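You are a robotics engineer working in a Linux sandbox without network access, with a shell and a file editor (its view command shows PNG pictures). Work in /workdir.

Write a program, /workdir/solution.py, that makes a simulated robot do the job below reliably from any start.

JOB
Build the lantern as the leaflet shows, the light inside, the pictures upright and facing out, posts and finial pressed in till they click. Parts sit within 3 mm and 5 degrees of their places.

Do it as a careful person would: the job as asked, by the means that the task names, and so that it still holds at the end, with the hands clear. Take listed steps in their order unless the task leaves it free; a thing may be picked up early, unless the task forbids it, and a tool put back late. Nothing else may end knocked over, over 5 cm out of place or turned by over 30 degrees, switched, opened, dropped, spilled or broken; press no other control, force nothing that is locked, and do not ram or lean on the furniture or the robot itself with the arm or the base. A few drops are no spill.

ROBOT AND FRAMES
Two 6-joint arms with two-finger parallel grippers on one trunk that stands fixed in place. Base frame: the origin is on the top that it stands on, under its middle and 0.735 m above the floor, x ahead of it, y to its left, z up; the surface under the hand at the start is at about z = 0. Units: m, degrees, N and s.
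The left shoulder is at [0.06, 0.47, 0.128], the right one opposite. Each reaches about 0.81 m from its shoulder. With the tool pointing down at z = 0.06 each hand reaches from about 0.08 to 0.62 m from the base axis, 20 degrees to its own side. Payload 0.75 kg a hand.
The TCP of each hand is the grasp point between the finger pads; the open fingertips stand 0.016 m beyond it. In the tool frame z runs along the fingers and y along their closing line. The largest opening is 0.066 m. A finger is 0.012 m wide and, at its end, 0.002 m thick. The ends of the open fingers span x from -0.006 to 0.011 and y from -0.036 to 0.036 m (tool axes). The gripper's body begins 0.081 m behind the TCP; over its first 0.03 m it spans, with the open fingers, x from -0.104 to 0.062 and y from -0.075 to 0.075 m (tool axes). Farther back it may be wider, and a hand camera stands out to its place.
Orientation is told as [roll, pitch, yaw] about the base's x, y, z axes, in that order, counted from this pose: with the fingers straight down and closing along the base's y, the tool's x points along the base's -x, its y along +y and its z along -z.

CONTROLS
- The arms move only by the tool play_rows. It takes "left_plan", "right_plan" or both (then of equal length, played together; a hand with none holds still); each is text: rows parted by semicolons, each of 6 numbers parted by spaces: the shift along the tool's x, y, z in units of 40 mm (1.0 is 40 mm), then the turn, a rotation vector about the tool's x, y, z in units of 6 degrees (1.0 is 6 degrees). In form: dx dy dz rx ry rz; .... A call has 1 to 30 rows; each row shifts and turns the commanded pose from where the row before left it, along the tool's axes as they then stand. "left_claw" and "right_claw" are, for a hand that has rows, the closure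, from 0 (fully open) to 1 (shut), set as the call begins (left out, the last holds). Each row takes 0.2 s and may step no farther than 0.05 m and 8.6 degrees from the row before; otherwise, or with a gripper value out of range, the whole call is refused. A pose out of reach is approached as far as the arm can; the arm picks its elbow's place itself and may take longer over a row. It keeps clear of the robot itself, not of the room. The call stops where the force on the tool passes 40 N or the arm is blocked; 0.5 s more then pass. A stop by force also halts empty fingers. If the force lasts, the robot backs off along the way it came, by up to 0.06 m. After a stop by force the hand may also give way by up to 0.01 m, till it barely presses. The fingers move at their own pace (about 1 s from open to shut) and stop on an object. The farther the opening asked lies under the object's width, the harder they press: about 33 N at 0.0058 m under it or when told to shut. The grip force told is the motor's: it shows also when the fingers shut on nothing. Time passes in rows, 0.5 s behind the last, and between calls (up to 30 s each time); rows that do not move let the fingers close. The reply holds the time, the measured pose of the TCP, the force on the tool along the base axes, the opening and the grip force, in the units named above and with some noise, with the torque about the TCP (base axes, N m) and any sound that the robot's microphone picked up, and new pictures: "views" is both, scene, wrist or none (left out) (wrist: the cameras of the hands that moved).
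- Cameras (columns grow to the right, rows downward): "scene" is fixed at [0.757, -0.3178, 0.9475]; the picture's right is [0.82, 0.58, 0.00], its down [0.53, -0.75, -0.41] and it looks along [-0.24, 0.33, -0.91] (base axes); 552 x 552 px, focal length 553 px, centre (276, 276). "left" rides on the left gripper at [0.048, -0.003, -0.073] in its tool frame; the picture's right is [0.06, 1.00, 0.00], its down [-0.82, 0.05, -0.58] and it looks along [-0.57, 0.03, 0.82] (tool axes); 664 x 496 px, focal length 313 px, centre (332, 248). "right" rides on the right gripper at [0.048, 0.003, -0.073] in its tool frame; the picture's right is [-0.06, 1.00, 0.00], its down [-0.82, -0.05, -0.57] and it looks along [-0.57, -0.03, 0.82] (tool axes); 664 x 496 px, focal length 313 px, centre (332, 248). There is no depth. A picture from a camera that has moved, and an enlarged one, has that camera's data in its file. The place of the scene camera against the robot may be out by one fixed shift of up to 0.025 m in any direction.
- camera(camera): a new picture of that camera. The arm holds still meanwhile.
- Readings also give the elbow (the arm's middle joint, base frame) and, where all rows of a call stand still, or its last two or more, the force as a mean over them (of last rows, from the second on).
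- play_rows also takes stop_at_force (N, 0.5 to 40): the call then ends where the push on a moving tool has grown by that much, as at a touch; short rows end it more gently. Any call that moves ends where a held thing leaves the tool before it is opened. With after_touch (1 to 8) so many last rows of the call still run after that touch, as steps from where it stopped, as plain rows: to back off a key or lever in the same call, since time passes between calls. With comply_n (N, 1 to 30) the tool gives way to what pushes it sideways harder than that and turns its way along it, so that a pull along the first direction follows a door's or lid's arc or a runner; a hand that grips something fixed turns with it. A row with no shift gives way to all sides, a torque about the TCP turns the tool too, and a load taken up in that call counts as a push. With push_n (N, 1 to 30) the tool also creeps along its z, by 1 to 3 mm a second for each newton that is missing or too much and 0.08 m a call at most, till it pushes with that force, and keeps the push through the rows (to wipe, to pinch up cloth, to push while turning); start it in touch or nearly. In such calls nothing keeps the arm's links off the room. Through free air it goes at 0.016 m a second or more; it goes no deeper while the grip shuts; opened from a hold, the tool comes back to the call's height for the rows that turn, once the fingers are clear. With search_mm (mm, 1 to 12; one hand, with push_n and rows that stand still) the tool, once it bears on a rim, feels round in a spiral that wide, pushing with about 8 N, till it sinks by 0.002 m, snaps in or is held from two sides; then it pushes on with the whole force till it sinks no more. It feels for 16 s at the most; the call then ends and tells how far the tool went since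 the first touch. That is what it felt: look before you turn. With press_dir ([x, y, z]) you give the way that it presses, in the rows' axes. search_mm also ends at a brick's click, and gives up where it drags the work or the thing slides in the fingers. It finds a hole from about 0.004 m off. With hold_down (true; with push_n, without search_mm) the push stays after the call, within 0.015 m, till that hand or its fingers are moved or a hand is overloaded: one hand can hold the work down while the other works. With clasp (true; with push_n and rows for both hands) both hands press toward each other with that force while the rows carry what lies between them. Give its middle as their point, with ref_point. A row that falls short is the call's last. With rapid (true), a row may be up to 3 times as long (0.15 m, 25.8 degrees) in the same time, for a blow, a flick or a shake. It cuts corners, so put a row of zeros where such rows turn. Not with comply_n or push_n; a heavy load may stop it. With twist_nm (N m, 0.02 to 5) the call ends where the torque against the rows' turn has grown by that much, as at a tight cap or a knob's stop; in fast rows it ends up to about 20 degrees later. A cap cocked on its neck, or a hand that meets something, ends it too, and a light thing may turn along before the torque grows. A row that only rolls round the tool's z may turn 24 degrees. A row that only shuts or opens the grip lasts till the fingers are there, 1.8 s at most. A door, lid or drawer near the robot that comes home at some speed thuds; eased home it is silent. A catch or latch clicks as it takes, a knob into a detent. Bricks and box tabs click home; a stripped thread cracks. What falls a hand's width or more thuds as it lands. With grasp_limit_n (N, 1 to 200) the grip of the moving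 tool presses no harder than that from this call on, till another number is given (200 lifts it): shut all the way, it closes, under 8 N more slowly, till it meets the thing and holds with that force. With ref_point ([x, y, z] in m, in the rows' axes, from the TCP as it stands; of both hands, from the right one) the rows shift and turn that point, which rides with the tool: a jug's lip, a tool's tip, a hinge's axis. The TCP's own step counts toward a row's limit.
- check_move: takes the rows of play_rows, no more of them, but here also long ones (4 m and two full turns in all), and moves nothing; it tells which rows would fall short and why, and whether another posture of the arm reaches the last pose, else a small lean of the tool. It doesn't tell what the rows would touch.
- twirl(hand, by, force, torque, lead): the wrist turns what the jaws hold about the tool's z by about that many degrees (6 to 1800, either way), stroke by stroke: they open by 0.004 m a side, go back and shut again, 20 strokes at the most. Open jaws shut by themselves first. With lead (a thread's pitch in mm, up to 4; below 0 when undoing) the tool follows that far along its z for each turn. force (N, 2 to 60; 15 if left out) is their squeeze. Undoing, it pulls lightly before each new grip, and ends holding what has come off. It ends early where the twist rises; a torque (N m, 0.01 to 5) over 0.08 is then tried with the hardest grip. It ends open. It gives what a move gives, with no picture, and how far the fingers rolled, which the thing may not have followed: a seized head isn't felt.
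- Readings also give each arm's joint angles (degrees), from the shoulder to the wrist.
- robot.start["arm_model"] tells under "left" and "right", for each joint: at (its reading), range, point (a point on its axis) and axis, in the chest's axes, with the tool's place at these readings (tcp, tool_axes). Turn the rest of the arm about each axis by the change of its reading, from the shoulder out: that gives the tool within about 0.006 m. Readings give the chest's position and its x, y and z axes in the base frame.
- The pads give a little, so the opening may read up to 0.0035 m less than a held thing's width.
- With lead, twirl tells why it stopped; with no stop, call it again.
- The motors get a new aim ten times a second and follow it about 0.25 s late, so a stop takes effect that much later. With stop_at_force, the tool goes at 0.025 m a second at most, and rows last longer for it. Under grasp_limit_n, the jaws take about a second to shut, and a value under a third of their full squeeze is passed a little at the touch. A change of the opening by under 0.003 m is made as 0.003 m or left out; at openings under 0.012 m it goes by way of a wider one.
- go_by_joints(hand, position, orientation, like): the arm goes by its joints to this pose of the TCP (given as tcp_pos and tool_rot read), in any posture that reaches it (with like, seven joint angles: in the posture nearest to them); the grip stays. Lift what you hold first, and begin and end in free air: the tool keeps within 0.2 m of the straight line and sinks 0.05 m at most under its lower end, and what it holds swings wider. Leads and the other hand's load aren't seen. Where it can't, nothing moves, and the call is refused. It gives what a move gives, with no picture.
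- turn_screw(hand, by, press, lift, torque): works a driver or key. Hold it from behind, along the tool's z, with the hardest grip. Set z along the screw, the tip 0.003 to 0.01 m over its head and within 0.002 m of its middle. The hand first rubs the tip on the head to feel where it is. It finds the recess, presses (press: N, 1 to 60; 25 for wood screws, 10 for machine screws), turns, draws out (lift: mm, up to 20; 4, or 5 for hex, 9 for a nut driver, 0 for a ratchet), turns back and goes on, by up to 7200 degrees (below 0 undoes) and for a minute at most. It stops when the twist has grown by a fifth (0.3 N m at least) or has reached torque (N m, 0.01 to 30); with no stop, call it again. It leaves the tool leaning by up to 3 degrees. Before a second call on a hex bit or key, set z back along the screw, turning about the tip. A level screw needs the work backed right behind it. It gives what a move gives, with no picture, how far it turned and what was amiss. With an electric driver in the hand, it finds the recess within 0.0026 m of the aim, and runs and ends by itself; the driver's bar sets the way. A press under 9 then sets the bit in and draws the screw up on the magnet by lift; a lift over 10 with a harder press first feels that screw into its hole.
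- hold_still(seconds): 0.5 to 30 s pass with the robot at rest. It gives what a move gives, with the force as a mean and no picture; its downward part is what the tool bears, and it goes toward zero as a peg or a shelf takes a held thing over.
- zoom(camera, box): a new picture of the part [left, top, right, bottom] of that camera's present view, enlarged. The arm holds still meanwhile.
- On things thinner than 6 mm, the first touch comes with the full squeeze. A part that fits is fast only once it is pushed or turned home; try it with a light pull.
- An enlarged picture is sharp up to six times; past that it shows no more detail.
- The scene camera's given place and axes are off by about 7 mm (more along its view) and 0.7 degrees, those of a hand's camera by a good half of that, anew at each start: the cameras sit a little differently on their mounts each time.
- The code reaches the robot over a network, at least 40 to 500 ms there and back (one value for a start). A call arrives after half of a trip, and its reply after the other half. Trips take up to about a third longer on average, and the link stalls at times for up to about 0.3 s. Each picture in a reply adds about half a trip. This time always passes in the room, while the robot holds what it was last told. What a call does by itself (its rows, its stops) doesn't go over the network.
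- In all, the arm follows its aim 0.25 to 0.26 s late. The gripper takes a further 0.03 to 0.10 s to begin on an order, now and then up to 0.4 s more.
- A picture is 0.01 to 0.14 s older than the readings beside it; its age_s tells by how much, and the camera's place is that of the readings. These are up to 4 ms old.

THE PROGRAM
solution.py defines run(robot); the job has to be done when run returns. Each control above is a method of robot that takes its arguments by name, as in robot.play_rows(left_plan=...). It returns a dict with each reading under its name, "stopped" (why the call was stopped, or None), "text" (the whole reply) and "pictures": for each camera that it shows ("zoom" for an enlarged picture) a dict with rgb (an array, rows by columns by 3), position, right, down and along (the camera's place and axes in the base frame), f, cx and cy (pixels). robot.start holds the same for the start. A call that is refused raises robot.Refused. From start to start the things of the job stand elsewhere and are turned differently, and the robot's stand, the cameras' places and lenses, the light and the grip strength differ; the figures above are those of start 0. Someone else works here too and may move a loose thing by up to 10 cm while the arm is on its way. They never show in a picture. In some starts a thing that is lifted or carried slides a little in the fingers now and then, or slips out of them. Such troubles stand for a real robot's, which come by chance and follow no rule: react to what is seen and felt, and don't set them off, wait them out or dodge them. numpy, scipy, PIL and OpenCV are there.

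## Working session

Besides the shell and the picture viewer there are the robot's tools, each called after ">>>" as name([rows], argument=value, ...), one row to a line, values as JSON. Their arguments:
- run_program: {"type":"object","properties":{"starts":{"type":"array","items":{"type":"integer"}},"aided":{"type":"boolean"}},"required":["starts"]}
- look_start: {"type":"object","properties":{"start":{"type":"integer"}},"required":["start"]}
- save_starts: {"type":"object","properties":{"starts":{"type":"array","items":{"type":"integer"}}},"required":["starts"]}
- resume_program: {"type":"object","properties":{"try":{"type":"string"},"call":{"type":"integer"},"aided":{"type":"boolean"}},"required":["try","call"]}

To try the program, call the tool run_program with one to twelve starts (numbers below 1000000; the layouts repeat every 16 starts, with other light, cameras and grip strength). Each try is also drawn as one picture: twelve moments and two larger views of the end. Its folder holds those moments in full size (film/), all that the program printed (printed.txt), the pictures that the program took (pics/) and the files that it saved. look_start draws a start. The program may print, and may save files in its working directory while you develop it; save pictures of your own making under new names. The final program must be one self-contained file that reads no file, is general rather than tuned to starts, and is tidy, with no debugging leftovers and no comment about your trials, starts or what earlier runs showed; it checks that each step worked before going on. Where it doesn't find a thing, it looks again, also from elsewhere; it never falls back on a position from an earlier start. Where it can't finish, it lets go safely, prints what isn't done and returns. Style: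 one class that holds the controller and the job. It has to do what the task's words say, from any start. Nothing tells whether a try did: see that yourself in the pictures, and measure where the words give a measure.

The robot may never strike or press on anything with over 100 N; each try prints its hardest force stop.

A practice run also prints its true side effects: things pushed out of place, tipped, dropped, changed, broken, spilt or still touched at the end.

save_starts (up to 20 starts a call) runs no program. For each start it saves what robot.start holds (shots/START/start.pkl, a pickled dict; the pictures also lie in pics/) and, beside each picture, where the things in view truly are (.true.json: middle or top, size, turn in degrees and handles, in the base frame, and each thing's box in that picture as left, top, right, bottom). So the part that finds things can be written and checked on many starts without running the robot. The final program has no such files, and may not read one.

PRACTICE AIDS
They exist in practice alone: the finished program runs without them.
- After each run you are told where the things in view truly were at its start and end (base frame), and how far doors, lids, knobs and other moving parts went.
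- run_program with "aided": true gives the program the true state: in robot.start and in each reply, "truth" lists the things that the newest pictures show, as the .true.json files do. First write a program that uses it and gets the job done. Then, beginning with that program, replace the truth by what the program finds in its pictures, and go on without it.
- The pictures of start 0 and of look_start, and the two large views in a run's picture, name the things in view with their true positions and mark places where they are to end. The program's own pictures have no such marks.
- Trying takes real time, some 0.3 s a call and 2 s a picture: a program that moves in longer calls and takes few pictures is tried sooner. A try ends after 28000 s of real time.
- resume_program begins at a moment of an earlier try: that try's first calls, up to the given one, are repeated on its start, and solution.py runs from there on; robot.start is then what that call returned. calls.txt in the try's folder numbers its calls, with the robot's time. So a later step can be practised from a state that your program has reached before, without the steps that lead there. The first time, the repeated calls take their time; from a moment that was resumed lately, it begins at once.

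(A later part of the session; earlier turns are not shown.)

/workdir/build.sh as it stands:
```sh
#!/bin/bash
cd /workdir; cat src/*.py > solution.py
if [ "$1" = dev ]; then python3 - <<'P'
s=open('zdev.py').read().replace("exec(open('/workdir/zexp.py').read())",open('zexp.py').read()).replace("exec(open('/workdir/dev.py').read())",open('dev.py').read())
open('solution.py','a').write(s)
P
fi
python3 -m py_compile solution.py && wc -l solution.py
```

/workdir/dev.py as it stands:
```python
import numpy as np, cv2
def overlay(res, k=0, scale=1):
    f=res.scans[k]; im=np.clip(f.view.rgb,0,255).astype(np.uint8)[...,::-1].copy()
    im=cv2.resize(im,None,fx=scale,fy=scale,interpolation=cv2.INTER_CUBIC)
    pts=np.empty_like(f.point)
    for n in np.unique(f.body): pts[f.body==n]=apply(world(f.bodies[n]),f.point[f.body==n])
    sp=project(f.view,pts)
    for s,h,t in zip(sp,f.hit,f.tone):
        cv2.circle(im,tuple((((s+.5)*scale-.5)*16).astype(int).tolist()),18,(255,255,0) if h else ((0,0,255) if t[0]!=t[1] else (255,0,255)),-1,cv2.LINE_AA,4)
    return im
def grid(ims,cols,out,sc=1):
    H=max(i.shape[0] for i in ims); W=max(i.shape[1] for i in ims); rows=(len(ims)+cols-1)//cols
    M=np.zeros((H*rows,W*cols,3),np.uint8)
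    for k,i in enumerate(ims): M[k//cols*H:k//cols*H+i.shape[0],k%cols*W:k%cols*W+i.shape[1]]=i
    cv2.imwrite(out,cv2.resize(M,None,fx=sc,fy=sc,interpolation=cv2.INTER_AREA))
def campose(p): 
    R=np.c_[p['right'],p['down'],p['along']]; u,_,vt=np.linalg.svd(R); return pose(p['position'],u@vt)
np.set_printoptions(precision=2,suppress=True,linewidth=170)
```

```bash
cd /workdir && cat src/h_hand.py
```

```text
    # ------------------------------------------------------------ choosing how to hold a part

    def leaving(self, space, tool):
        """The cost and the shift by which the open hand comes and goes: along the fingers, or else straight up."""
        for extra, shift in ((0, -tool[:3, 2] * BACK), (1, Z * BACK)):
            cost = extra + 0.2 * sum(self.cost(space, shifted(tool, shift * share)) for share in (0.5, 1))
            if cost < np.inf:
                return cost, shift
        return np.inf, -tool[:3, 2] * BACK

    def visit_cost(self, space, tool, rise):
        """The cost of a tool pose with its ways in and out, empty and laden."""
        total = self.cost(space, tool)
        if total < np.inf:
            total += 0.7 * self.cost(space, shifted(tool, Z * rise))
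        return total + self.leaving(space, tool)[0] if total < np.inf else total

    def space_round(self, arm, part, opening):
        """The room for a hand that opens or shuts round a part, the other arm aside."""
        space = self.space(arm, [part], part.width + opening, held=False, others=[])
        space.balls = np.vstack([space.balls, *finger_pair(part.width)])
        return space

    def grips(self, part):
        """The grips of both hands in which nothing but the fingertips comes near the part."""
        boxes, balls = boxes_of([node(part.name, np.eye(4), boxes=part.boxes)]), hand_balls(part.width + OPENING)
        return [(arm, dislike, grip) for dislike, grip in GRIPS[part.name] for arm in self.arms
                if gaps(placed(grip, balls), boxes, table=False).min() > 0.5 * MM]

    def holds(self, part, at, opening, grips=None, rise=LIFT):
        """The ways to hold a part at a pose, best first; `grips` are (arm, cost so far, tool pose on the part)."""
        spaces = {arm.name: self.space_round(arm, part, opening) for arm in self.arms}
        alike = [at @ pose(rot=about_z(2 * np.pi * k / part.turns)) for k in range(part.turns)]
        found = []
        for arm, so_far, grip in sorted(self.grips(part) if grips is None else grips, key=lambda g: g[1]):
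            if any(so_far > hold.cost + 4 for hold in found):
                break
            cost, turned = min(((self.visit_cost(spaces[arm.name], p @ grip, rise), p) for p in alike),
                               key=FIRST)
            if cost < np.inf:
                found.append(SimpleNamespace(cost=cost + so_far, arm=arm, grip=grip, at=turned, then=None))
        return sorted(found, key=COST)

    def endings(self, part, seat, grips=None):
        """The ways to hold a part that bring it into a seat of the base."""
        short = SLIDE if part.name == "panel" else 0
        return self.holds(part, shifted(world(self.base) @ seat, Z * short), RELEASE, grips, part.entry + HOVER - short)

    def beginnings(self, part, onward=None):
        """The ways to hold a part where it is now, or those of them that are among the onward ones."""
        holder = self.holder(part)
        if holder:
            return [SimpleNamespace(cost=0, arm=holder, grip=inverse(part.at), at=world(part), then=None)]
        return self.holds(part, world(part), OPENING, onward and [(h.arm, h.cost, h.grip) for h in onward])

    def holder(self, part):
        return next((arm for arm in self.arms if arm.held is part), None)

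    def stages(self, part):
        """Poses on free patches of the board, in which the part could be laid down to be gripped anew."""
        boxes, (tilt, height, *_) = self.space(self.arms[0], without=[part, self.board]).boxes, part.rests[0]
        grid = itertools.product(np.arange(-0.11, 0.12, 0.03), np.arange(-0.26, 0.27, 0.03), [(height + 2) * MM])
        spots = apply(self.board.at, list(grid))
        room = gaps(np.c_[spots, np.zeros(len(spots))], boxes, table=False) - part.radius
        order = np.argsort(cdist(spots, [arm.shoulder for arm in self.arms]).min(axis=1) - 10 * np.minimum(room, 0.035))
        chosen = []
        for spot in spots[order][room[order] > min(0.012, room.max() - 0.005)]:
            if all(np.linalg.norm(spot - other) > 0.08 for other in chosen):
                chosen.append(spot)
        poses = [pose(spot, about_z(yaw * DEG) @ about_y(tilt * DEG)) @ pose(-part.middle)
                 for spot in chosen[:8] for yaw in (ALL_ROUND if tilt else [0])]
        balls = part_balls(part)
        return [at for at in poses if gaps(placed(at, balls), boxes, table=False).min() > 3 * MM]

    def by_stage(self, part, firsts, stages):
        """Holds that lay the part down at one of the stages, (pose, cost from there on); `then` is that pose."""
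        ways = []
        for stage, onward in stages:
            for laid in self.holds(part, stage, RELEASE, [(h.arm, h.cost, h.grip) for h in firsts[:6]])[:1]:
                first = next(h for h in firsts if h.grip is laid.grip and h.arm is laid.arm)
                ways.append(SimpleNamespace(**vars(first) | dict(cost=laid.cost + onward + DETOUR, then=laid.at)))
        return sorted(ways, key=COST)

    def rated(self, part, stages, endings):
        """The best few stages, each with the cost of bringing the part on from there."""
        grips = [(h.arm, h.cost, h.grip) for h in endings[:10]]
        rated = [(stage, hold.cost) for stage in stages for hold in self.holds(part, stage, OPENING, grips)[:1]]
        return sorted(rated, key=lambda pair: pair[1])[:24]

    def by_hand(self, part, firsts, onward):
        """Holds from which the other hand can take the part over in an onward hold; `then` is that hold."""
        balls, ways = np.vstack([hand_balls(part.width + OPENING), PALM_BALLS - (0, 0, BACK, 0)]), []
        taken = [(hold, placed(hold.grip, balls)) for hold in sorted(onward, key=COST)]
        for first in firsts:
            giver, best = placed(first.grip, balls), None
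            for hold, taker in taken:
                if best and best[0] <= hold.cost:
                    break
                if hold.arm is not first.arm and first.grip[:3, 2] @ hold.grip[:3, 2] < 0.6:
                    apart = gap_between(giver, taker)
                    cost = hold.cost + 2 * np.clip(1 - (apart - 0.014) / 0.012, 0, 1) ** 2
                    if apart > 0.014 and not (best and best[0] <= cost):
                        best = cost, hold
            if best:
                ways.append(SimpleNamespace(**vars(first) | dict(cost=first.cost + best[0] + DETOUR, then=best[1])))
        return sorted(ways, key=COST)

    def plan(self, part, seat):
        """The first hold of the best way to bring a part into a seat, or None."""
        endings, holder = self.endings(part, seat), self.holder(part)
        if holder:
            ways = self.endings(part, seat, [(holder, 0, inverse(part.at))])
        else:
            ways = self.beginnings(part, endings) if endings else []
        if not ways or ways[0].cost > (PLAIN + 2 * DETOUR if holder else PLAIN):
            firsts = self.beginnings(part)
            if part.name in HANDED_OVER:
                anyhow = [SimpleNamespace(cost=cost, arm=arm, grip=grip) for arm, cost, grip in self.grips(part)[::3]]
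                ways += self.by_hand(part, firsts, endings + self.by_hand(part, anyhow, endings))
            elif firsts:
                ways += self.by_stage(part, firsts, self.rated(part, self.stages(part), endings))
        return min(ways, key=COST, default=None)

    def meeting(self, giver, taker, grip):
        """A pose in the air at which one hand can take a part, in this grip, from the other."""
        part, tries = giver.held, []
        grips = (giver, inverse(part.at)), (taker, grip)
        places = self.dice.uniform((0.36, -0.1, 0.18), (0.52, 0.1, 0.32), (6000, 3))
        for place, rot in zip(places, Rotation.random(len(places), random_state=0).as_matrix()):
            at = pose(place, rot) @ pose(-part.middle)
            qs = [joints_for(arm.shoulder, at @ on_part) for arm, on_part in grips]
            if all(in_range(q, 6 * DEG) for q in qs):
                rising = sum((1 + (at @ on_part)[2, 2]) ** 2 for _, on_part in grips)
                tries.append((sum(strain(q) + 0.5 * span(arm.q, q) for q, (arm, _) in zip(qs, grips)) + rising, at))
        for _, at in sorted(tries, key=FIRST)[:200]:
            poses = [(arm, at @ on_part @ pose(-Z * back)) for arm, on_part in grips for back in (0, BACK)]
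            links = [self.filled(arm, tool)[-10:] for arm, tool in poses[::2]]
            costs = (self.cost(self.space(arm, others=[]), tool, 0.03, 0.04) for arm, tool in poses)
            if gap_between(*links) > 0.03 and all(cost < 3 for cost in costs):
                return at
        raise RuntimeError("the hands cannot meet")

    # ------------------------------------------------------------ taking and letting go

    @staticmethod
    def hang(part, parent):
        part.at, part.parent = inverse(world(parent)) @ world(part), parent

    def reach_for(self, arm, part, grip):
        """Brings the open fingers round a part, by sight."""
        tool, giver = world(part) @ grip, self.holder(part)
        away = self.leaving(self.space_round(arm, part, OPENING), tool)[1]
        if not giver:
            self.make_way(arm, [tool, shifted(tool, away), shifted(tool, Z * LIFT)])
        self.claw(arm, part.width + OPENING)
        self.travel(arm, shifted(tool, away))
        cameras, part.tracked = self.all_cameras() if giver else [arm.camera, self.scene], True
        strays = SLIDES if giver else LEANS if part.name == "panel" else STRAYS
        for share, doubts in ((0.35, strays), (0, [(0.7, 1), (2, 3)])):
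            seen = self.sees(part, self.close_ups(part, cameras), doubts)
            if not giver and (not seen or np.linalg.norm((world(part) @ grip - tool)[:3, 3]) > 0.012):
                part.lost = not seen
                raise RuntimeError(f"the {part.name} is not where it was")
            self.glide(arm, shifted(world(part) @ grip, away * share))
        for _ in range(2):
            if np.linalg.norm((world(part) @ grip - arm.tool.at)[:3, 3]) > 1.3 * MM:
                self.glide(arm, world(part) @ grip)

    @staticmethod
    def gripped(arm, part):
        return max(part.width - 5 * MM, 1 * MM) < arm.gap < part.width + 3 * MM

    def close_on(self, arm, part, grip):
        """Shuts the fingers, and hangs the part on the hand if they have stopped at its width."""
        self.rest(arm)
        self.claw(arm, 0)
        if not self.gripped(arm, part):
            self.withdraw(arm, part, OPENING)
            part.lost = part.parent is self.board
            raise RuntimeError(f"the fingers missed the {part.name}")
        self.hang(part, arm.tool)
        part.at = shifted(part.at, -Y * apply(part.at @ grip, PINCH)[1])
        arm.held = part

    def withdraw(self, arm, part, opening):
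        self.claw(arm, part.width + opening)
        self.glide(arm, shifted(arm.tool.at, self.leaving(self.space_round(arm, part, opening), arm.tool.at)[1]))

    def feel_hold(self, arm):
        """Tells from the opening of the fingers whether the part is still between them."""
        part = arm.held
        if not self.gripped(arm, part):
            self.hang(part, self.board)
            arm.held, part.lost = None, True
        return not part.lost

    def check_hold(self, arm, cameras, point=None):
        """Measures how a part lies in the hand; it may have slid, or slipped out."""
        part = arm.held
        views = self.close_ups(part, cameras, point)
        if not self.feel_hold(arm):
            raise RuntimeError(f"the {part.name} has left the hand")
        self.sees(part, views, SLIDES)

    def lift(self, arm):
        """Raises the held part till it is out of whatever it stood in."""
        balls, boxes, rise = placed(world(arm.held), part_balls(arm.held)), self.space(arm).boxes, LIFT
        while rise < 0.12 and gaps(balls + (0, 0, rise - 0.01, 0), boxes).min() < 0:
            rise += 0.01
        self.glide(arm, shifted(arm.tool.at, Z * rise), step=0.008)

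    def take(self, arm, part, grip):
        self.reach_for(arm, part, grip)
        self.close_on(arm, part, grip)
        self.lift(arm)
        self.check_hold(arm, [arm.camera, self.scene])

    def let_go(self, arm, parent=None):
        part, arm.held = arm.held, None
        part.seated = parent is self.base
        if parent:
            self.hang(part, parent)
        self.rest(arm)
        self.withdraw(arm, part, RELEASE)

    def hand_over(self, giver, taker, grip):
        part = giver.held
        tool = self.meeting(giver, taker, grip) @ inverse(part.at)
        self.make_way(giver, [tool])
        self.travel(giver, tool)
        self.rest(giver)
        self.check_hold(giver, [giver.camera, self.scene])
        self.reach_for(taker, part, grip)
        self.close_on(taker, part, grip)
        self.let_go(giver)
        self.check_hold(taker, self.all_cameras())

    def lay_down(self, arm, at):
        part = arm.held
        tool = at @ inverse(part.at)
        self.make_way(arm, [tool, tool @ pose(-Z * BACK), shifted(tool, Z * LIFT)])
        self.travel(arm, shifted(tool, Z * LIFT))
        for height, step in ((0.01, 0.012), (0, 0.004)):
            self.check_hold(arm, [arm.camera, self.scene])
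            self.glide(arm, shifted(at, Z * height) @ inverse(part.at), step, free=height > 0)
        self.let_go(arm, self.board)

    def set_aside(self, arm, stages=()):
        """Lays what the hand holds at the best of these rated stages, or else on any free patch of the board."""
        part, holds = arm.held, self.beginnings(arm.held)
        ways = self.by_stage(part, holds, stages) or self.by_stage(part, holds, [(at, 0) for at in self.stages(part)])
        if not ways:
            self.daring = min(self.daring + 2 * MM, DARING)
            raise RuntimeError(f"there is no room to put the {part.name} down")
        self.lay_down(arm, ways[0].then)

    def fetch(self, part, seat):
        """Gets the part into a hand that can bring it to the seat; returns that hand and the seat as turned for it."""
        for _ in range(6):
            hold, holder = self.plan(part, seat), self.holder(part)
            if hold is None:
                self.daring, part.lost = min(self.daring + 2 * MM, DARING), part.parent is self.board
                raise RuntimeError(f"no grip brings the {part.name} to its place")
            if not holder:
                self.take(hold.arm, part, inverse(world(part)) @ hold.at @ hold.grip)
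            elif hold.then is None:
                return holder, pose(seat[:3, 3], world(self.base)[:3, :3].T @ hold.at[:3, :3])
            elif part.name in HANDED_OVER:
                self.hand_over(holder, hold.then.arm, hold.then.grip)
            else:
                self.lay_down(holder, hold.then)
                self.review()
        raise RuntimeError(f"the {part.name} does not lie well in the hand")

    # ------------------------------------------------------------ setting a part in its seat

    def tool_for(self, arm, at):
        """The tool pose that has the held part at a pose on the base."""
        return world(self.base) @ at @ inverse(arm.held.at)

    def off_seat(self, part, seat):
        """How far a part is from a pose on the base: shift and turn, in that pose's axes."""
        return step_between(np.eye(4), inverse(world(self.base) @ seat) @ world(part))

    def gauge(self, arm, at):
        """Looks at the foot of the held part with all cameras, and tells how far it is from a pose on the base."""
        self.check_hold(arm, self.all_cameras(), np.zeros(3))
        return self.off_seat(arm.held, at)

    def carry(self, arm, seat):
        """Carries the held part over its seat, with the other hand watching."""
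        part = arm.held
        over, entering = (self.tool_for(arm, shifted(seat, Z * height)) for height in (part.entry + HOVER, part.entry))
        focus = apply(world(self.base), seat[:3, 3] + Z * part.entry)
        self.watch(self.other(arm), focus, [over, entering, entering @ pose(-Z * BACK)])
        self.travel(arm, over)
        self.gauge(arm, seat)

    def enter(self, arm, poses):
        """Rehearses the descent to the first of these poses on the base, then makes it and goes on through the rest."""
        for rehearsal in range(5):
            self.land(arm, self.tool_for(arm, poses[0]))
            if np.linalg.norm(self.gauge(arm, poses[0]) * (1, 1, 0.3, 0.02, 0.02, 0.02)) < (0.5 + 0.4 * rehearsal) * MM:
                break
        self.base.cov = self.base.cov + doubt(self.base, *JOLT)
        self.land(arm, self.tool_for(arm, poses[0]), [self.tool_for(arm, at) for at in poses[1:]])

    def set_in(self, arm, seat):
        """Lowers the held part into its seat, and presses a post or the finial till it clicks."""
        part = arm.held
        self.enter(arm, [shifted(seat, Z * height) for height in np.arange(part.entry + 0.004, -0.002, -0.002)])
        for force in (2, 6, 12, 18):
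            self.press(arm, [force])
            off = self.gauge(arm, seat)
            if not 3 * MM < off[2] < part.entry - 1.5 * MM or np.linalg.norm(off[:2]) > 1.5 * MM:
                break
        if not part.clicked and (off[2] > part.entry / 2 or np.linalg.norm(off[:2]) > 3 * MM):
            raise RuntimeError(f"the {part.name} caught on the rim")
        if part.name in CLICKING and not part.clicked:
            self.press(arm, range(12, part.push + 1, 4))
        self.let_go(arm, self.base)

    def slide_in(self, arm, seat):
        """Sets one corner of a panel into a groove, leans on that post till the other is in, and lets it down."""
        part = arm.held
        side = np.sign(apply(inverse(part.at), -Z * HAND)[1])
        corner, poses = Y * side * PANEL_SIZE[1] / 2 * MM, []
        for depth, inward, slant in PANEL_ENTRY:
            at = pose(corner + Z * (part.entry - depth * MM) - Y * side * inward * MM, turn(-X * side * slant * DEG))
            poses.append(seat @ at @ pose(-corner))
        self.enter(arm, poses)
        off = self.gauge(arm, seat)
        if off[2] + abs(off[3]) * PANEL_SIZE[1] / 2 * MM > part.entry - 3 * MM or abs(off[0]) > 2 * MM:
            raise RuntimeError("the panel caught on a post")
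        for height in (0.055, SLIDE):
            self.glide(arm, self.tool_for(arm, shifted(seat, Z * height)), step=0.005, free=False)
        self.let_go(arm, self.base)

    def sits(self, part):
        off = self.off_seat(part, part.seat)
        return np.linalg.norm(off[:3] * (1, 1, 0.5)) < 2.5 * MM and np.linalg.norm(off[3:5]) < 4 * DEG

    def inspect(self, part):
        """Checks that a part which was let go in its seat sits there."""
        self.base.cov = self.base.cov + doubt(self.base, *JOLT)
        part.parent, part.at = self.base, part.seat
        seen = self.sees(part, self.close_ups(part, self.all_cameras()), SEATINGS)
        if not (part.clicked or seen and self.sits(part)):
            part.seated, part.lost = False, not seen
            raise RuntimeError(f"the {part.name} does not sit in its place")
        part.at = part.seat

    def press_home(self, part):
        """Takes a post by its pin or the finial by its ball, so that the fingers cannot slide down, and presses."""
        grips = [(arm, leaning(tilt), over_ledge(part.ledge, tilt))
                 for tilt in range(-90, 91, 10) for arm in self.arms]
        for hold in self.holds(part, world(part), OPENING, grips)[:1]:
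            self.reach_for(hold.arm, part, inverse(world(part)) @ hold.at @ hold.grip)
            self.rest(hold.arm)
            try:
                self.claw(hold.arm, 0)
                self.press(hold.arm, (10, 20, 26, 31, 36, 44))
            finally:
                self.withdraw(hold.arm, part, RELEASE)

    def install(self, part, seat):
        """Brings a part into a seat of the base, and checks that it sits there."""
        self.fitting = part
        if part.lost or self.base.lost:
            raise RuntimeError(f"the {part.name if part.lost else 'base'} is not to be found")
        if not part.seated:
            arm, part.seat = self.fetch(part, seat)
            self.carry(arm, part.seat)
            (self.slide_in if part.name == "panel" else self.set_in)(arm, part.seat)
        self.inspect(part)
        if part.name in CLICKING and not part.clicked:
            self.press_home(part)
            self.inspect(part)
            if not part.clicked:
                raise RuntimeError(f"the {part.name} has not clicked")
```

```bash
cd /workdir && cat src/j_job.py; echo ------; cat zdev.py; echo -----; cat zexp.py; echo ----; cat off.py show.sh ev.sh picof.py
```

```text
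    # ------------------------------------------------------------ the job

    def recover(self):
        """After a setback, gets the hands clear of everything."""
        self.shunned += [self.heading] if self.heading else []
        for arm in self.arms:
            if arm.held and arm.held.clicked:
                self.let_go(arm, self.base)
            elif arm.held and self.feel_hold(arm) and world(arm.held)[2, 3] < 0.18:
                self.lift(arm)
        for arm in self.arms:
            if not arm.held:
                self.park(arm)

    def persist(self, step, *arguments):
        """Carries out a step, looking round before each try; tells whether it worked."""
        self.heading, self.shunned, self.daring = None, [], 0.0
        for attempt in range(TRIES):
            try:
                if attempt:
                    with contextlib.suppress(*SETBACKS):
                        self.recover()
                self.review()
                step(*arguments)
                return True
            except SETBACKS as setback:
                print(f"Setback: {setback}.")
        return False

    def survey(self):
        """Draws the arms back, and finds the kit, the hands and the loose parts."""
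        for arm in self.arms:
            self.jump(arm, joints_for(arm.shoulder, shifted(arm.read, Z * 0.015)))
            self.drive(arm, arm.q + np.outer(eased(12), joints_for(arm.shoulder, self.parking(arm)) - arm.q))
            self.rest(arm)
            self.calibrate_camera(arm)
        if not any(self.find_kit() for _ in range(3)):
            raise RuntimeError("the kit is not to be seen")
        for panel in self.panels:
            self.find_panel(panel)
        views = self.scene_views()
        for part in (self.roof, self.puck, self.finial):
            self.spot(part, views)
        with contextlib.suppress(*SETBACKS):
            self.find_hands()

    def steps(self):
        """The leaflet's steps: parts that are alike, and their seats on the base."""
        return [([self.puck], [pose(-Z * 10 * MM)]),
                (self.posts, [pose(np.r_[corner, 0] * MM) for corner in CORNERS]),
                (self.panels, [pose(rot=about_z(k * np.pi / 2)) @ pose(X * PITCH * MM) for k in range(4)]),
                ([self.roof], [pose(Z * POST_BODY * MM)]),
                ([self.finial], [pose(Z * (POST_BODY + ROOF_TOP + 0.7) * MM)])]

    def next_pair(self, parts, seats):
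        """The number of the seat that is hardest to fill, and the part that suits it best."""
        if len(parts) == 1:
            return 0, parts[0]
        costs = np.array([[getattr(self.plan(part, seat), "cost", 99) for part in parts] for seat in seats])
        hardest = costs.min(axis=1).argmax()
        return hardest, parts[costs[hardest].argmin()]

    @contextlib.contextmanager
    def imagined(self, steps):
        """For a while, has the model as it will be after these steps."""
        kept = [(part, part.parent, part.at) for part in self.parts]
        for parts, seats in steps:
            for part, seat in zip(parts, seats):
                part.parent, part.at = self.base, seat
        yield
        for part, parent, at in kept:
            part.parent, part.at = parent, at

    def keep_in_reach(self):
        """Moves the finial to a better place now, if the lantern would be in the way of taking it at the end."""
        *earlier, ((part,), (seat,)) = self.steps()
        if self.holder(part):
            self.set_aside(self.holder(part))
        if part.lost:
            return
        stages = self.stages(part)
        with self.imagined(earlier):
            later = getattr(self.plan(part, seat), "cost", np.inf)
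            stages = [] if later < 2 * PLAIN else self.rated(part, stages, self.endings(part, seat))
        ways = self.by_stage(part, self.beginnings(part), stages) if stages else []
        if ways and ways[0].cost + 2 < later:
            arm = ways[0].arm
            self.take(arm, part, inverse(world(part)) @ ways[0].at @ ways[0].grip)
            self.set_aside(arm, stages)

    def assemble(self):
        self.survey()
        for parts, seats in self.steps():
            if parts[0].name in ("post", "roof"):
                self.persist(self.keep_in_reach)
            while seats:
                number, part = self.next_pair([part for part in parts if not part.seated], seats)
                if not self.persist(self.install, part, seats.pop(number)) and not part.seated:
                    raise RuntimeError(f"the {part.name} could not be put in")

    def stand_clear(self):
        """Puts down whatever is still held, and draws both arms back."""
        for arm in self.arms:
            for _ in range(3):
                with contextlib.suppress(*SETBACKS):
                    self.recover()
                    if arm.held:
                        self.set_aside(arm)
                    self.park(arm)
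                    break

    def fault(self, part):
        """What is amiss with a part at the end, if anything."""
        if not (part.seated and self.in_place(part)):
            return f"{part.name} not in place"
        if part.name in CLICKING and not part.clicked:
            return f"{part.name} not clicked"
        return None

    def build(self):
        """Does the job, and says how it ended."""
        try:
            self.assemble()
        except SETBACKS as failure:
            print(f"Giving up: {failure}.")
        if self.things:
            self.stand_clear()
        faults = Counter(filter(None, map(self.fault, self.parts)))
        undone = ", ".join(f"{count} x {fault}" for fault, count in faults.items())
        print(f"Not done: {undone}." if undone else "The lantern is built.")


def run(robot):
    LanternBuilder(robot).build()
------


# ================= development hooks (not part of the final program) =================
import os, pickle, time, builtins, traceback
exec(open('/workdir/dev.py').read())
_LOG = open('log.txt', 'w'); _N = [0]; _T0 = time.time(); _SELF = [None]; _CALLS = [0]
def log(*a):
    _LOG.write('[%d t%.0f] ' % (_CALLS[0], _SELF[0].state.get('time_s', 0) if _SELF[0] else 0) + ' '.join(str(x) for x in a) + '\n'); _LOG.flush()
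def print(*a):
    log('PRINT', *a); builtins.print(*a)
def p6(d): return '(%.1f %.1f %.1f | %.1f %.1f %.1f)' % (*(d[:3] / MM), *(d[3:] / DEG))
def ppose(T): return '[%.1f %.1f %.1f | z %.2f %.2f %.2f y %.2f %.2f %.2f]' % (*(T[:3, 3] / MM), *T[:3, 2], *T[:3, 1])
def short(x):
    if isinstance(x, SimpleNamespace): return getattr(x, 'name', 'ns')
    if isinstance(x, np.ndarray) and x.shape == (4, 4): return ppose(x)
    if isinstance(x, (list, tuple)): return '[' + ','.join(short(v) for v in x[:4]) + ']'
    if isinstance(x, float): return '%.4g' % x
    if isinstance(x, np.ndarray): return str((x * 1000).round(1)) if x.size < 7 else 'arr'
    return str(x)
B = LanternBuilder
def wrap(name, after=None):
    f = getattr(B, name, None)
    if f is None: return
    def g(self, *a, **k):
        _SELF[0] = self
        if after is None: log('>', name, *[short(x) for x in a], *['%s=%s' % (n, short(v)) for n, v in k.items()])
        pre = {id(x): x.at.copy() for x in [m.tool for m in self.arms] + [self.scene] + self.things}
        r = f(self, *a, **k)
        if after: after(self, r, pre, *a, **k)
        elif r is not None: log('<', name, short(r))
        return r
    setattr(B, name, g)
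def save_ov(r, tag):
    os.makedirs('ov', exist_ok=True); _N[0] += 1
    for k in range(len(r.scans)):
        cv2.imwrite('ov/%03d_%d_%s_%s.jpg' % (_N[0], k, r.scans[k].view.camera.name, tag), overlay(r, k), [cv2.IMWRITE_JPEG_QUALITY, 85])
    return _N[0]
def a_measure(self, r, pre, views, *a, **k):
    n = save_ov(r, 'm')
    log('measure #%d' % n, ' '.join('%s:%.2f/%d' % (v.camera.name, *support(r, self.things, v)) for v in views), 'lantern %.2f/%d' % support(r, self.family(self.base)))
    for f in r.free:
        d = step_between(pre.get(id(f), f.at), f.at)
        if np.abs(d).max() > 1e-5 and (f is not self.scene or np.abs(d).max() > 1e-3):
            log('    ', f.name, 'moved', p6(d), 'sd', p6(np.sqrt(np.diag(f.cov))), *(['sup %.2f/%d' % support(r, [f]), ppose(world(f))] if f.mesh else []))
def a_call(self, r, pre, control, **k):
    _CALLS[0] += 1
    extra = {n: v for n, v in r.items() if n not in self.robot.start and n not in ('pictures', 'taken') and 'mean force' not in n and 'joints allow' not in n and 'of its own' not in n and 'stops so far' not in n}
    if r.get('stopped') or extra or 'reach' in r['text']: log('CALL', control, r.get('stopped'), extra, [l for l in r['text'].split('\n') if 'reach' in l])
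def a_drive(self, r, pre, arm, path, *a, **k):
    log('  drive', arm.name, len(path), 'rows; miss deg', ((arm.q - path[-1]) / DEG).round(2), 'mm', ((chain(arm.shoulder, arm.q)[0] - chain(arm.shoulder, path[-1])[0])[:3, 3] / MM).round(1), 'q', (arm.q / DEG).round(0), 'F', arm.force)
def a_settle(self, r, pre, arm, tool, point=PINCH, *a, **k):
    log('  settled', arm.name, p6(step_between(tool @ pose(point), arm.tool.at @ pose(point))))
def a_recognise(self, r, pre, part, place, views):
    q = fit(views, [b for b in self.bodies() if not rides_on(b, part)] + self.family(part), [(part, part.at, spread(.01, .01))], (6,))
    log('recognise #%d' % save_ov(q, part.name), part.name, len(views), place.round(3), '%.2f' % r, ppose(world(part)))
def a_claw(self, r, pre, arm, gap, **k): log('  claw', arm.name, '%.1f -> %.1f' % (gap / MM, arm.gap / MM), self.state[arm.name + '_finger_force'])
for _n, _a in dict(measure=a_measure, call=a_call, drive=a_drive, recognise=a_recognise, claw=a_claw).items(): wrap(_n, _a)
exec(open('/workdir/zexp.py').read())
def checkpoint(self, tag):
    os.makedirs('ck', exist_ok=True)
    pickle.dump(({**{k: v for k, v in vars(self).items() if k != 'robot'}, 'state': {k: v for k, v in self.state.items() if k != 'pictures'}}, _N[0]), open('ck/%d.pkl' % _CALLS[0], 'wb')); log('CHECKPOINT', tag, _CALLS[0])
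def run(robot):
    self = B.__new__(B) if RESUME else B(robot); _SELF[0] = self
    try:
        if RESUME:
            self.robot = robot; self.state = dict(robot.start); log('resumed', list(robot.start))
            state, _N[0] = pickle.load(open('/workdir/runs/%s/ck/%d.pkl' % RESUME, 'rb')); vars(self).update(state); self.state.update(robot.start); _CALLS[0] = RESUME[1]; self.sense()
        main(self)
    except Exception:
        log(traceback.format_exc()); print(traceback.format_exc().strip().split('\n')[-1])
    pickle.dump([(a.shoulder, a.sights, a.rests) for a in self.arms], open('arms.pkl', 'wb'))
    print('real %.0f s, cpu %.0f s' % (time.time() - _T0, time.process_time()))
-----
RESUME=None
for _n in 'retrace travel watch spot study glide land press take reach_for let_go hand_over lay_down carry enter press_home recover set_aside keep_in_reach'.split(): wrap(_n)
import sys
_inst=B.install
def _install(self,part,seat):
    checkpoint(self,part.name); log('=========== INSTALL',part.name,short(seat)); return _inst(self,part,seat)
B.install=_install
_off=B.off_seat
def _off_seat(self,part,seat):
    r=_off(self,part,seat); who=sys._getframe(1).f_code.co_name
    if who=='gauge': who=sys._getframe(2).f_code.co_name
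    log('   '+dict(enter='MISS',set_in='IN',slide_in='IN',sits='SEATED').get(who,who),p6(r)); return r
B.off_seat=_off_seat
_gl=glance
def glance(views,bodies,item,wanted):
    r=_gl(views,bodies,item,wanted)
    if sys._getframe(1).f_code.co_name in ('in_place','retrace') or r[1]<HIDDEN: log('glance',item.name,'%.2f/%d'%r)
    return r
_lk=lock_on
def lock_on(views,bodies,item,wanted,ranges,enough=0.8):
    r=_lk(views,bodies,item,wanted,ranges,enough); lv=[k for k,c in enumerate(ranges) if c is item.cov][0]
    if lv: log('   WIDE',item.name,lv,'%.2f'%r)
    return r
def a_face(self,r,pre,panel): log('FACE',ppose(panel.at))
wrap('find_panel',a_face)
def a_plan(self,r,pre,part,seat):
    if sys._getframe(2).f_code.co_name in('fetch','keep_in_reach'): log('  plan',part.name,r and '%s %.1f %s'%(r.arm.name,r.cost,'' if r.then is None else 'relay'))
wrap('plan',a_plan)
_snap=B.snap
def _snap2(self,*a,**k):
    v=_snap(self,*a,**k); v.call=_CALLS[0]; return v
B.snap=_snap2
class _P(pickle.Pickler):
    def persistent_id(self,o):
        if isinstance(o,np.ndarray) and o.ndim==3 and o.shape[0]>100: return 'rgb'
        if isinstance(o,SimpleNamespace) and hasattr(o,'loops'): return 'mesh'
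        if isinstance(o,SimpleNamespace) and hasattr(o,'gains'): return 'errors'
_meas=B.measure
def _measure(self,views,part=None,doubts=()):
    os.makedirs('ms',exist_ok=True); keep=[(a.sights,a.rests) for a in self.arms]
    for a in self.arms: a.sights,a.rests=[],[]
    with open('ms/%03d.pkl'%(_N[0]+1),'wb') as f: _P(f).dump(({k:v for k,v in vars(self).items() if k not in('robot','state')},views,part,doubts))
    for a,(s,r) in zip(self.arms,keep): a.sights,a.rests=s,r
    return _meas(self,views,part,doubts)
B.measure=_measure
def main(self): self.build()
----
import glob,pickle,json,time,sys
open('/tmp/all.py','w').write(''.join(open(f).read() for f in sorted(glob.glob('/workdir/src/*.py')))); exec(compile(open('/tmp/all.py').read(),'/tmp/all.py','exec'))
exec(open('/workdir/dev.py').read())
def log(*a): pass
def p6(d): return '(%.1f %.1f %.1f | %.1f %.1f %.1f)' % (*(d[:3] / MM), *(d[3:] / DEG))
def ppose(T): return '[%.1f %.1f %.1f | z %.2f %.2f %.2f y %.2f %.2f %.2f]' % (*(T[:3, 3] / MM), *T[:3, 2], *T[:3, 1])
def fake(n):
    S=pickle.load(open('/workdir/shots/%d/start.pkl'%n,'rb')); self=LanternBuilder(SimpleNamespace(start=S))
    T={}
    for f in glob.glob('/workdir/shots/%d/pics/*.true.json'%n):
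        for t in json.load(open(f))['things']: T[t['name']]=t
    T.setdefault('lantern base',dict(centre=[.47,-.02,0])); self.board.at=pose((*T['lantern base']['centre'][:2],BOARD_TOP)); self.things=self.kit+[self.leaflet]
    if 'leaflet' in T: self.leaflet.at=inverse(self.board.at)@pose((*T['leaflet']['centre'][:2],0),about_z((T['leaflet']['yaw']-90)*DEG))@pose(X*.0955,about_y(-27.5*DEG))
    t=T['lantern roof']; self.roof.at=pose(t['centre'],about_z(t['yaw']*DEG))@pose(-Z*.019)
    t=T['light puck']; self.puck.at=pose(t['centre'],about_y(t['tilt']*DEG))@pose(-Z*.017)
    t=T.get('finial',dict(centre=[.5,.1,.02],yaw=0,tilt=90)); self.finial.at=pose(t['centre'],about_z((t['yaw']+90)*DEG)@about_y(t['tilt']*DEG))@pose(-Z*.009)
    self.things+=[self.roof,self.puck,self.finial]
    for p in (self.roof,self.puck,self.finial): p.at=inverse(self.board.at)@p.at
    for a in self.arms: put(self,a,self.parking(a))
    return self
def put(self,a,T):
    self.state[a.name+'_tcp_pos']=T[:3,3]; self.state[a.name+'_tool_rot']=Rotation.from_matrix(T[:3,:3]@DOWN).as_euler('xyz',degrees=True); self.sense()
def ck(run,call):
    self=LanternBuilder.__new__(LanternBuilder); vars(self).update(pickle.load(open('/workdir/runs/%s/ck/%d.pkl'%(run,call),'rb'))[0]); return self
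show () 
{ 
    grep -v "drive\|^\[[0-9]* t[0-9]*\]      \(left\|right\|scene\|base\) moved" runs/$1/log.txt | awk -v a=$2 -v b=$3 '{n=substr($1,2)+0} n>=a && n<=b' | cut -c1-${4:-185}
}
#!/bin/bash
# ev.sh RUN : key events
grep -E "INSTALL|MISS|IN \(|SEATED|heard|Setback|CALL|PRINT" /workdir/runs/$1/log.txt | grep -v "None {'stops so far" | sed 's/ | z .*//; s/=========== //' | cut -c1-${2:-150}
import sys,glob,os
def picof(run):
    calls=[int(l.split()[0]) for l in open('runs/%s/calls.txt'%run) if l.split() and l.split()[0].isdigit() and l.split()[3] in('camera','zoom')]
    fs=sorted(glob.glob('runs/%s/pics/*.png'%run),key=lambda f:int(os.path.basename(f).split('_')[0]))
    return dict(zip(calls,fs[len(fs)-len(calls):]))
if __name__=='__main__':
    d=picof(sys.argv[1]); print(*[d[int(c)] for c in sys.argv[2:]])
```

```bash
cd /workdir && ./build.sh && awk 'length>120' solution.py | wc -l && grep -n "open(\|pickle\|/workdir" solution.py; python3 -m pyflakes solution.py 2>&1 | head
```

```text
2112 solution.py
0
python3.13: No module named pyflakes
```

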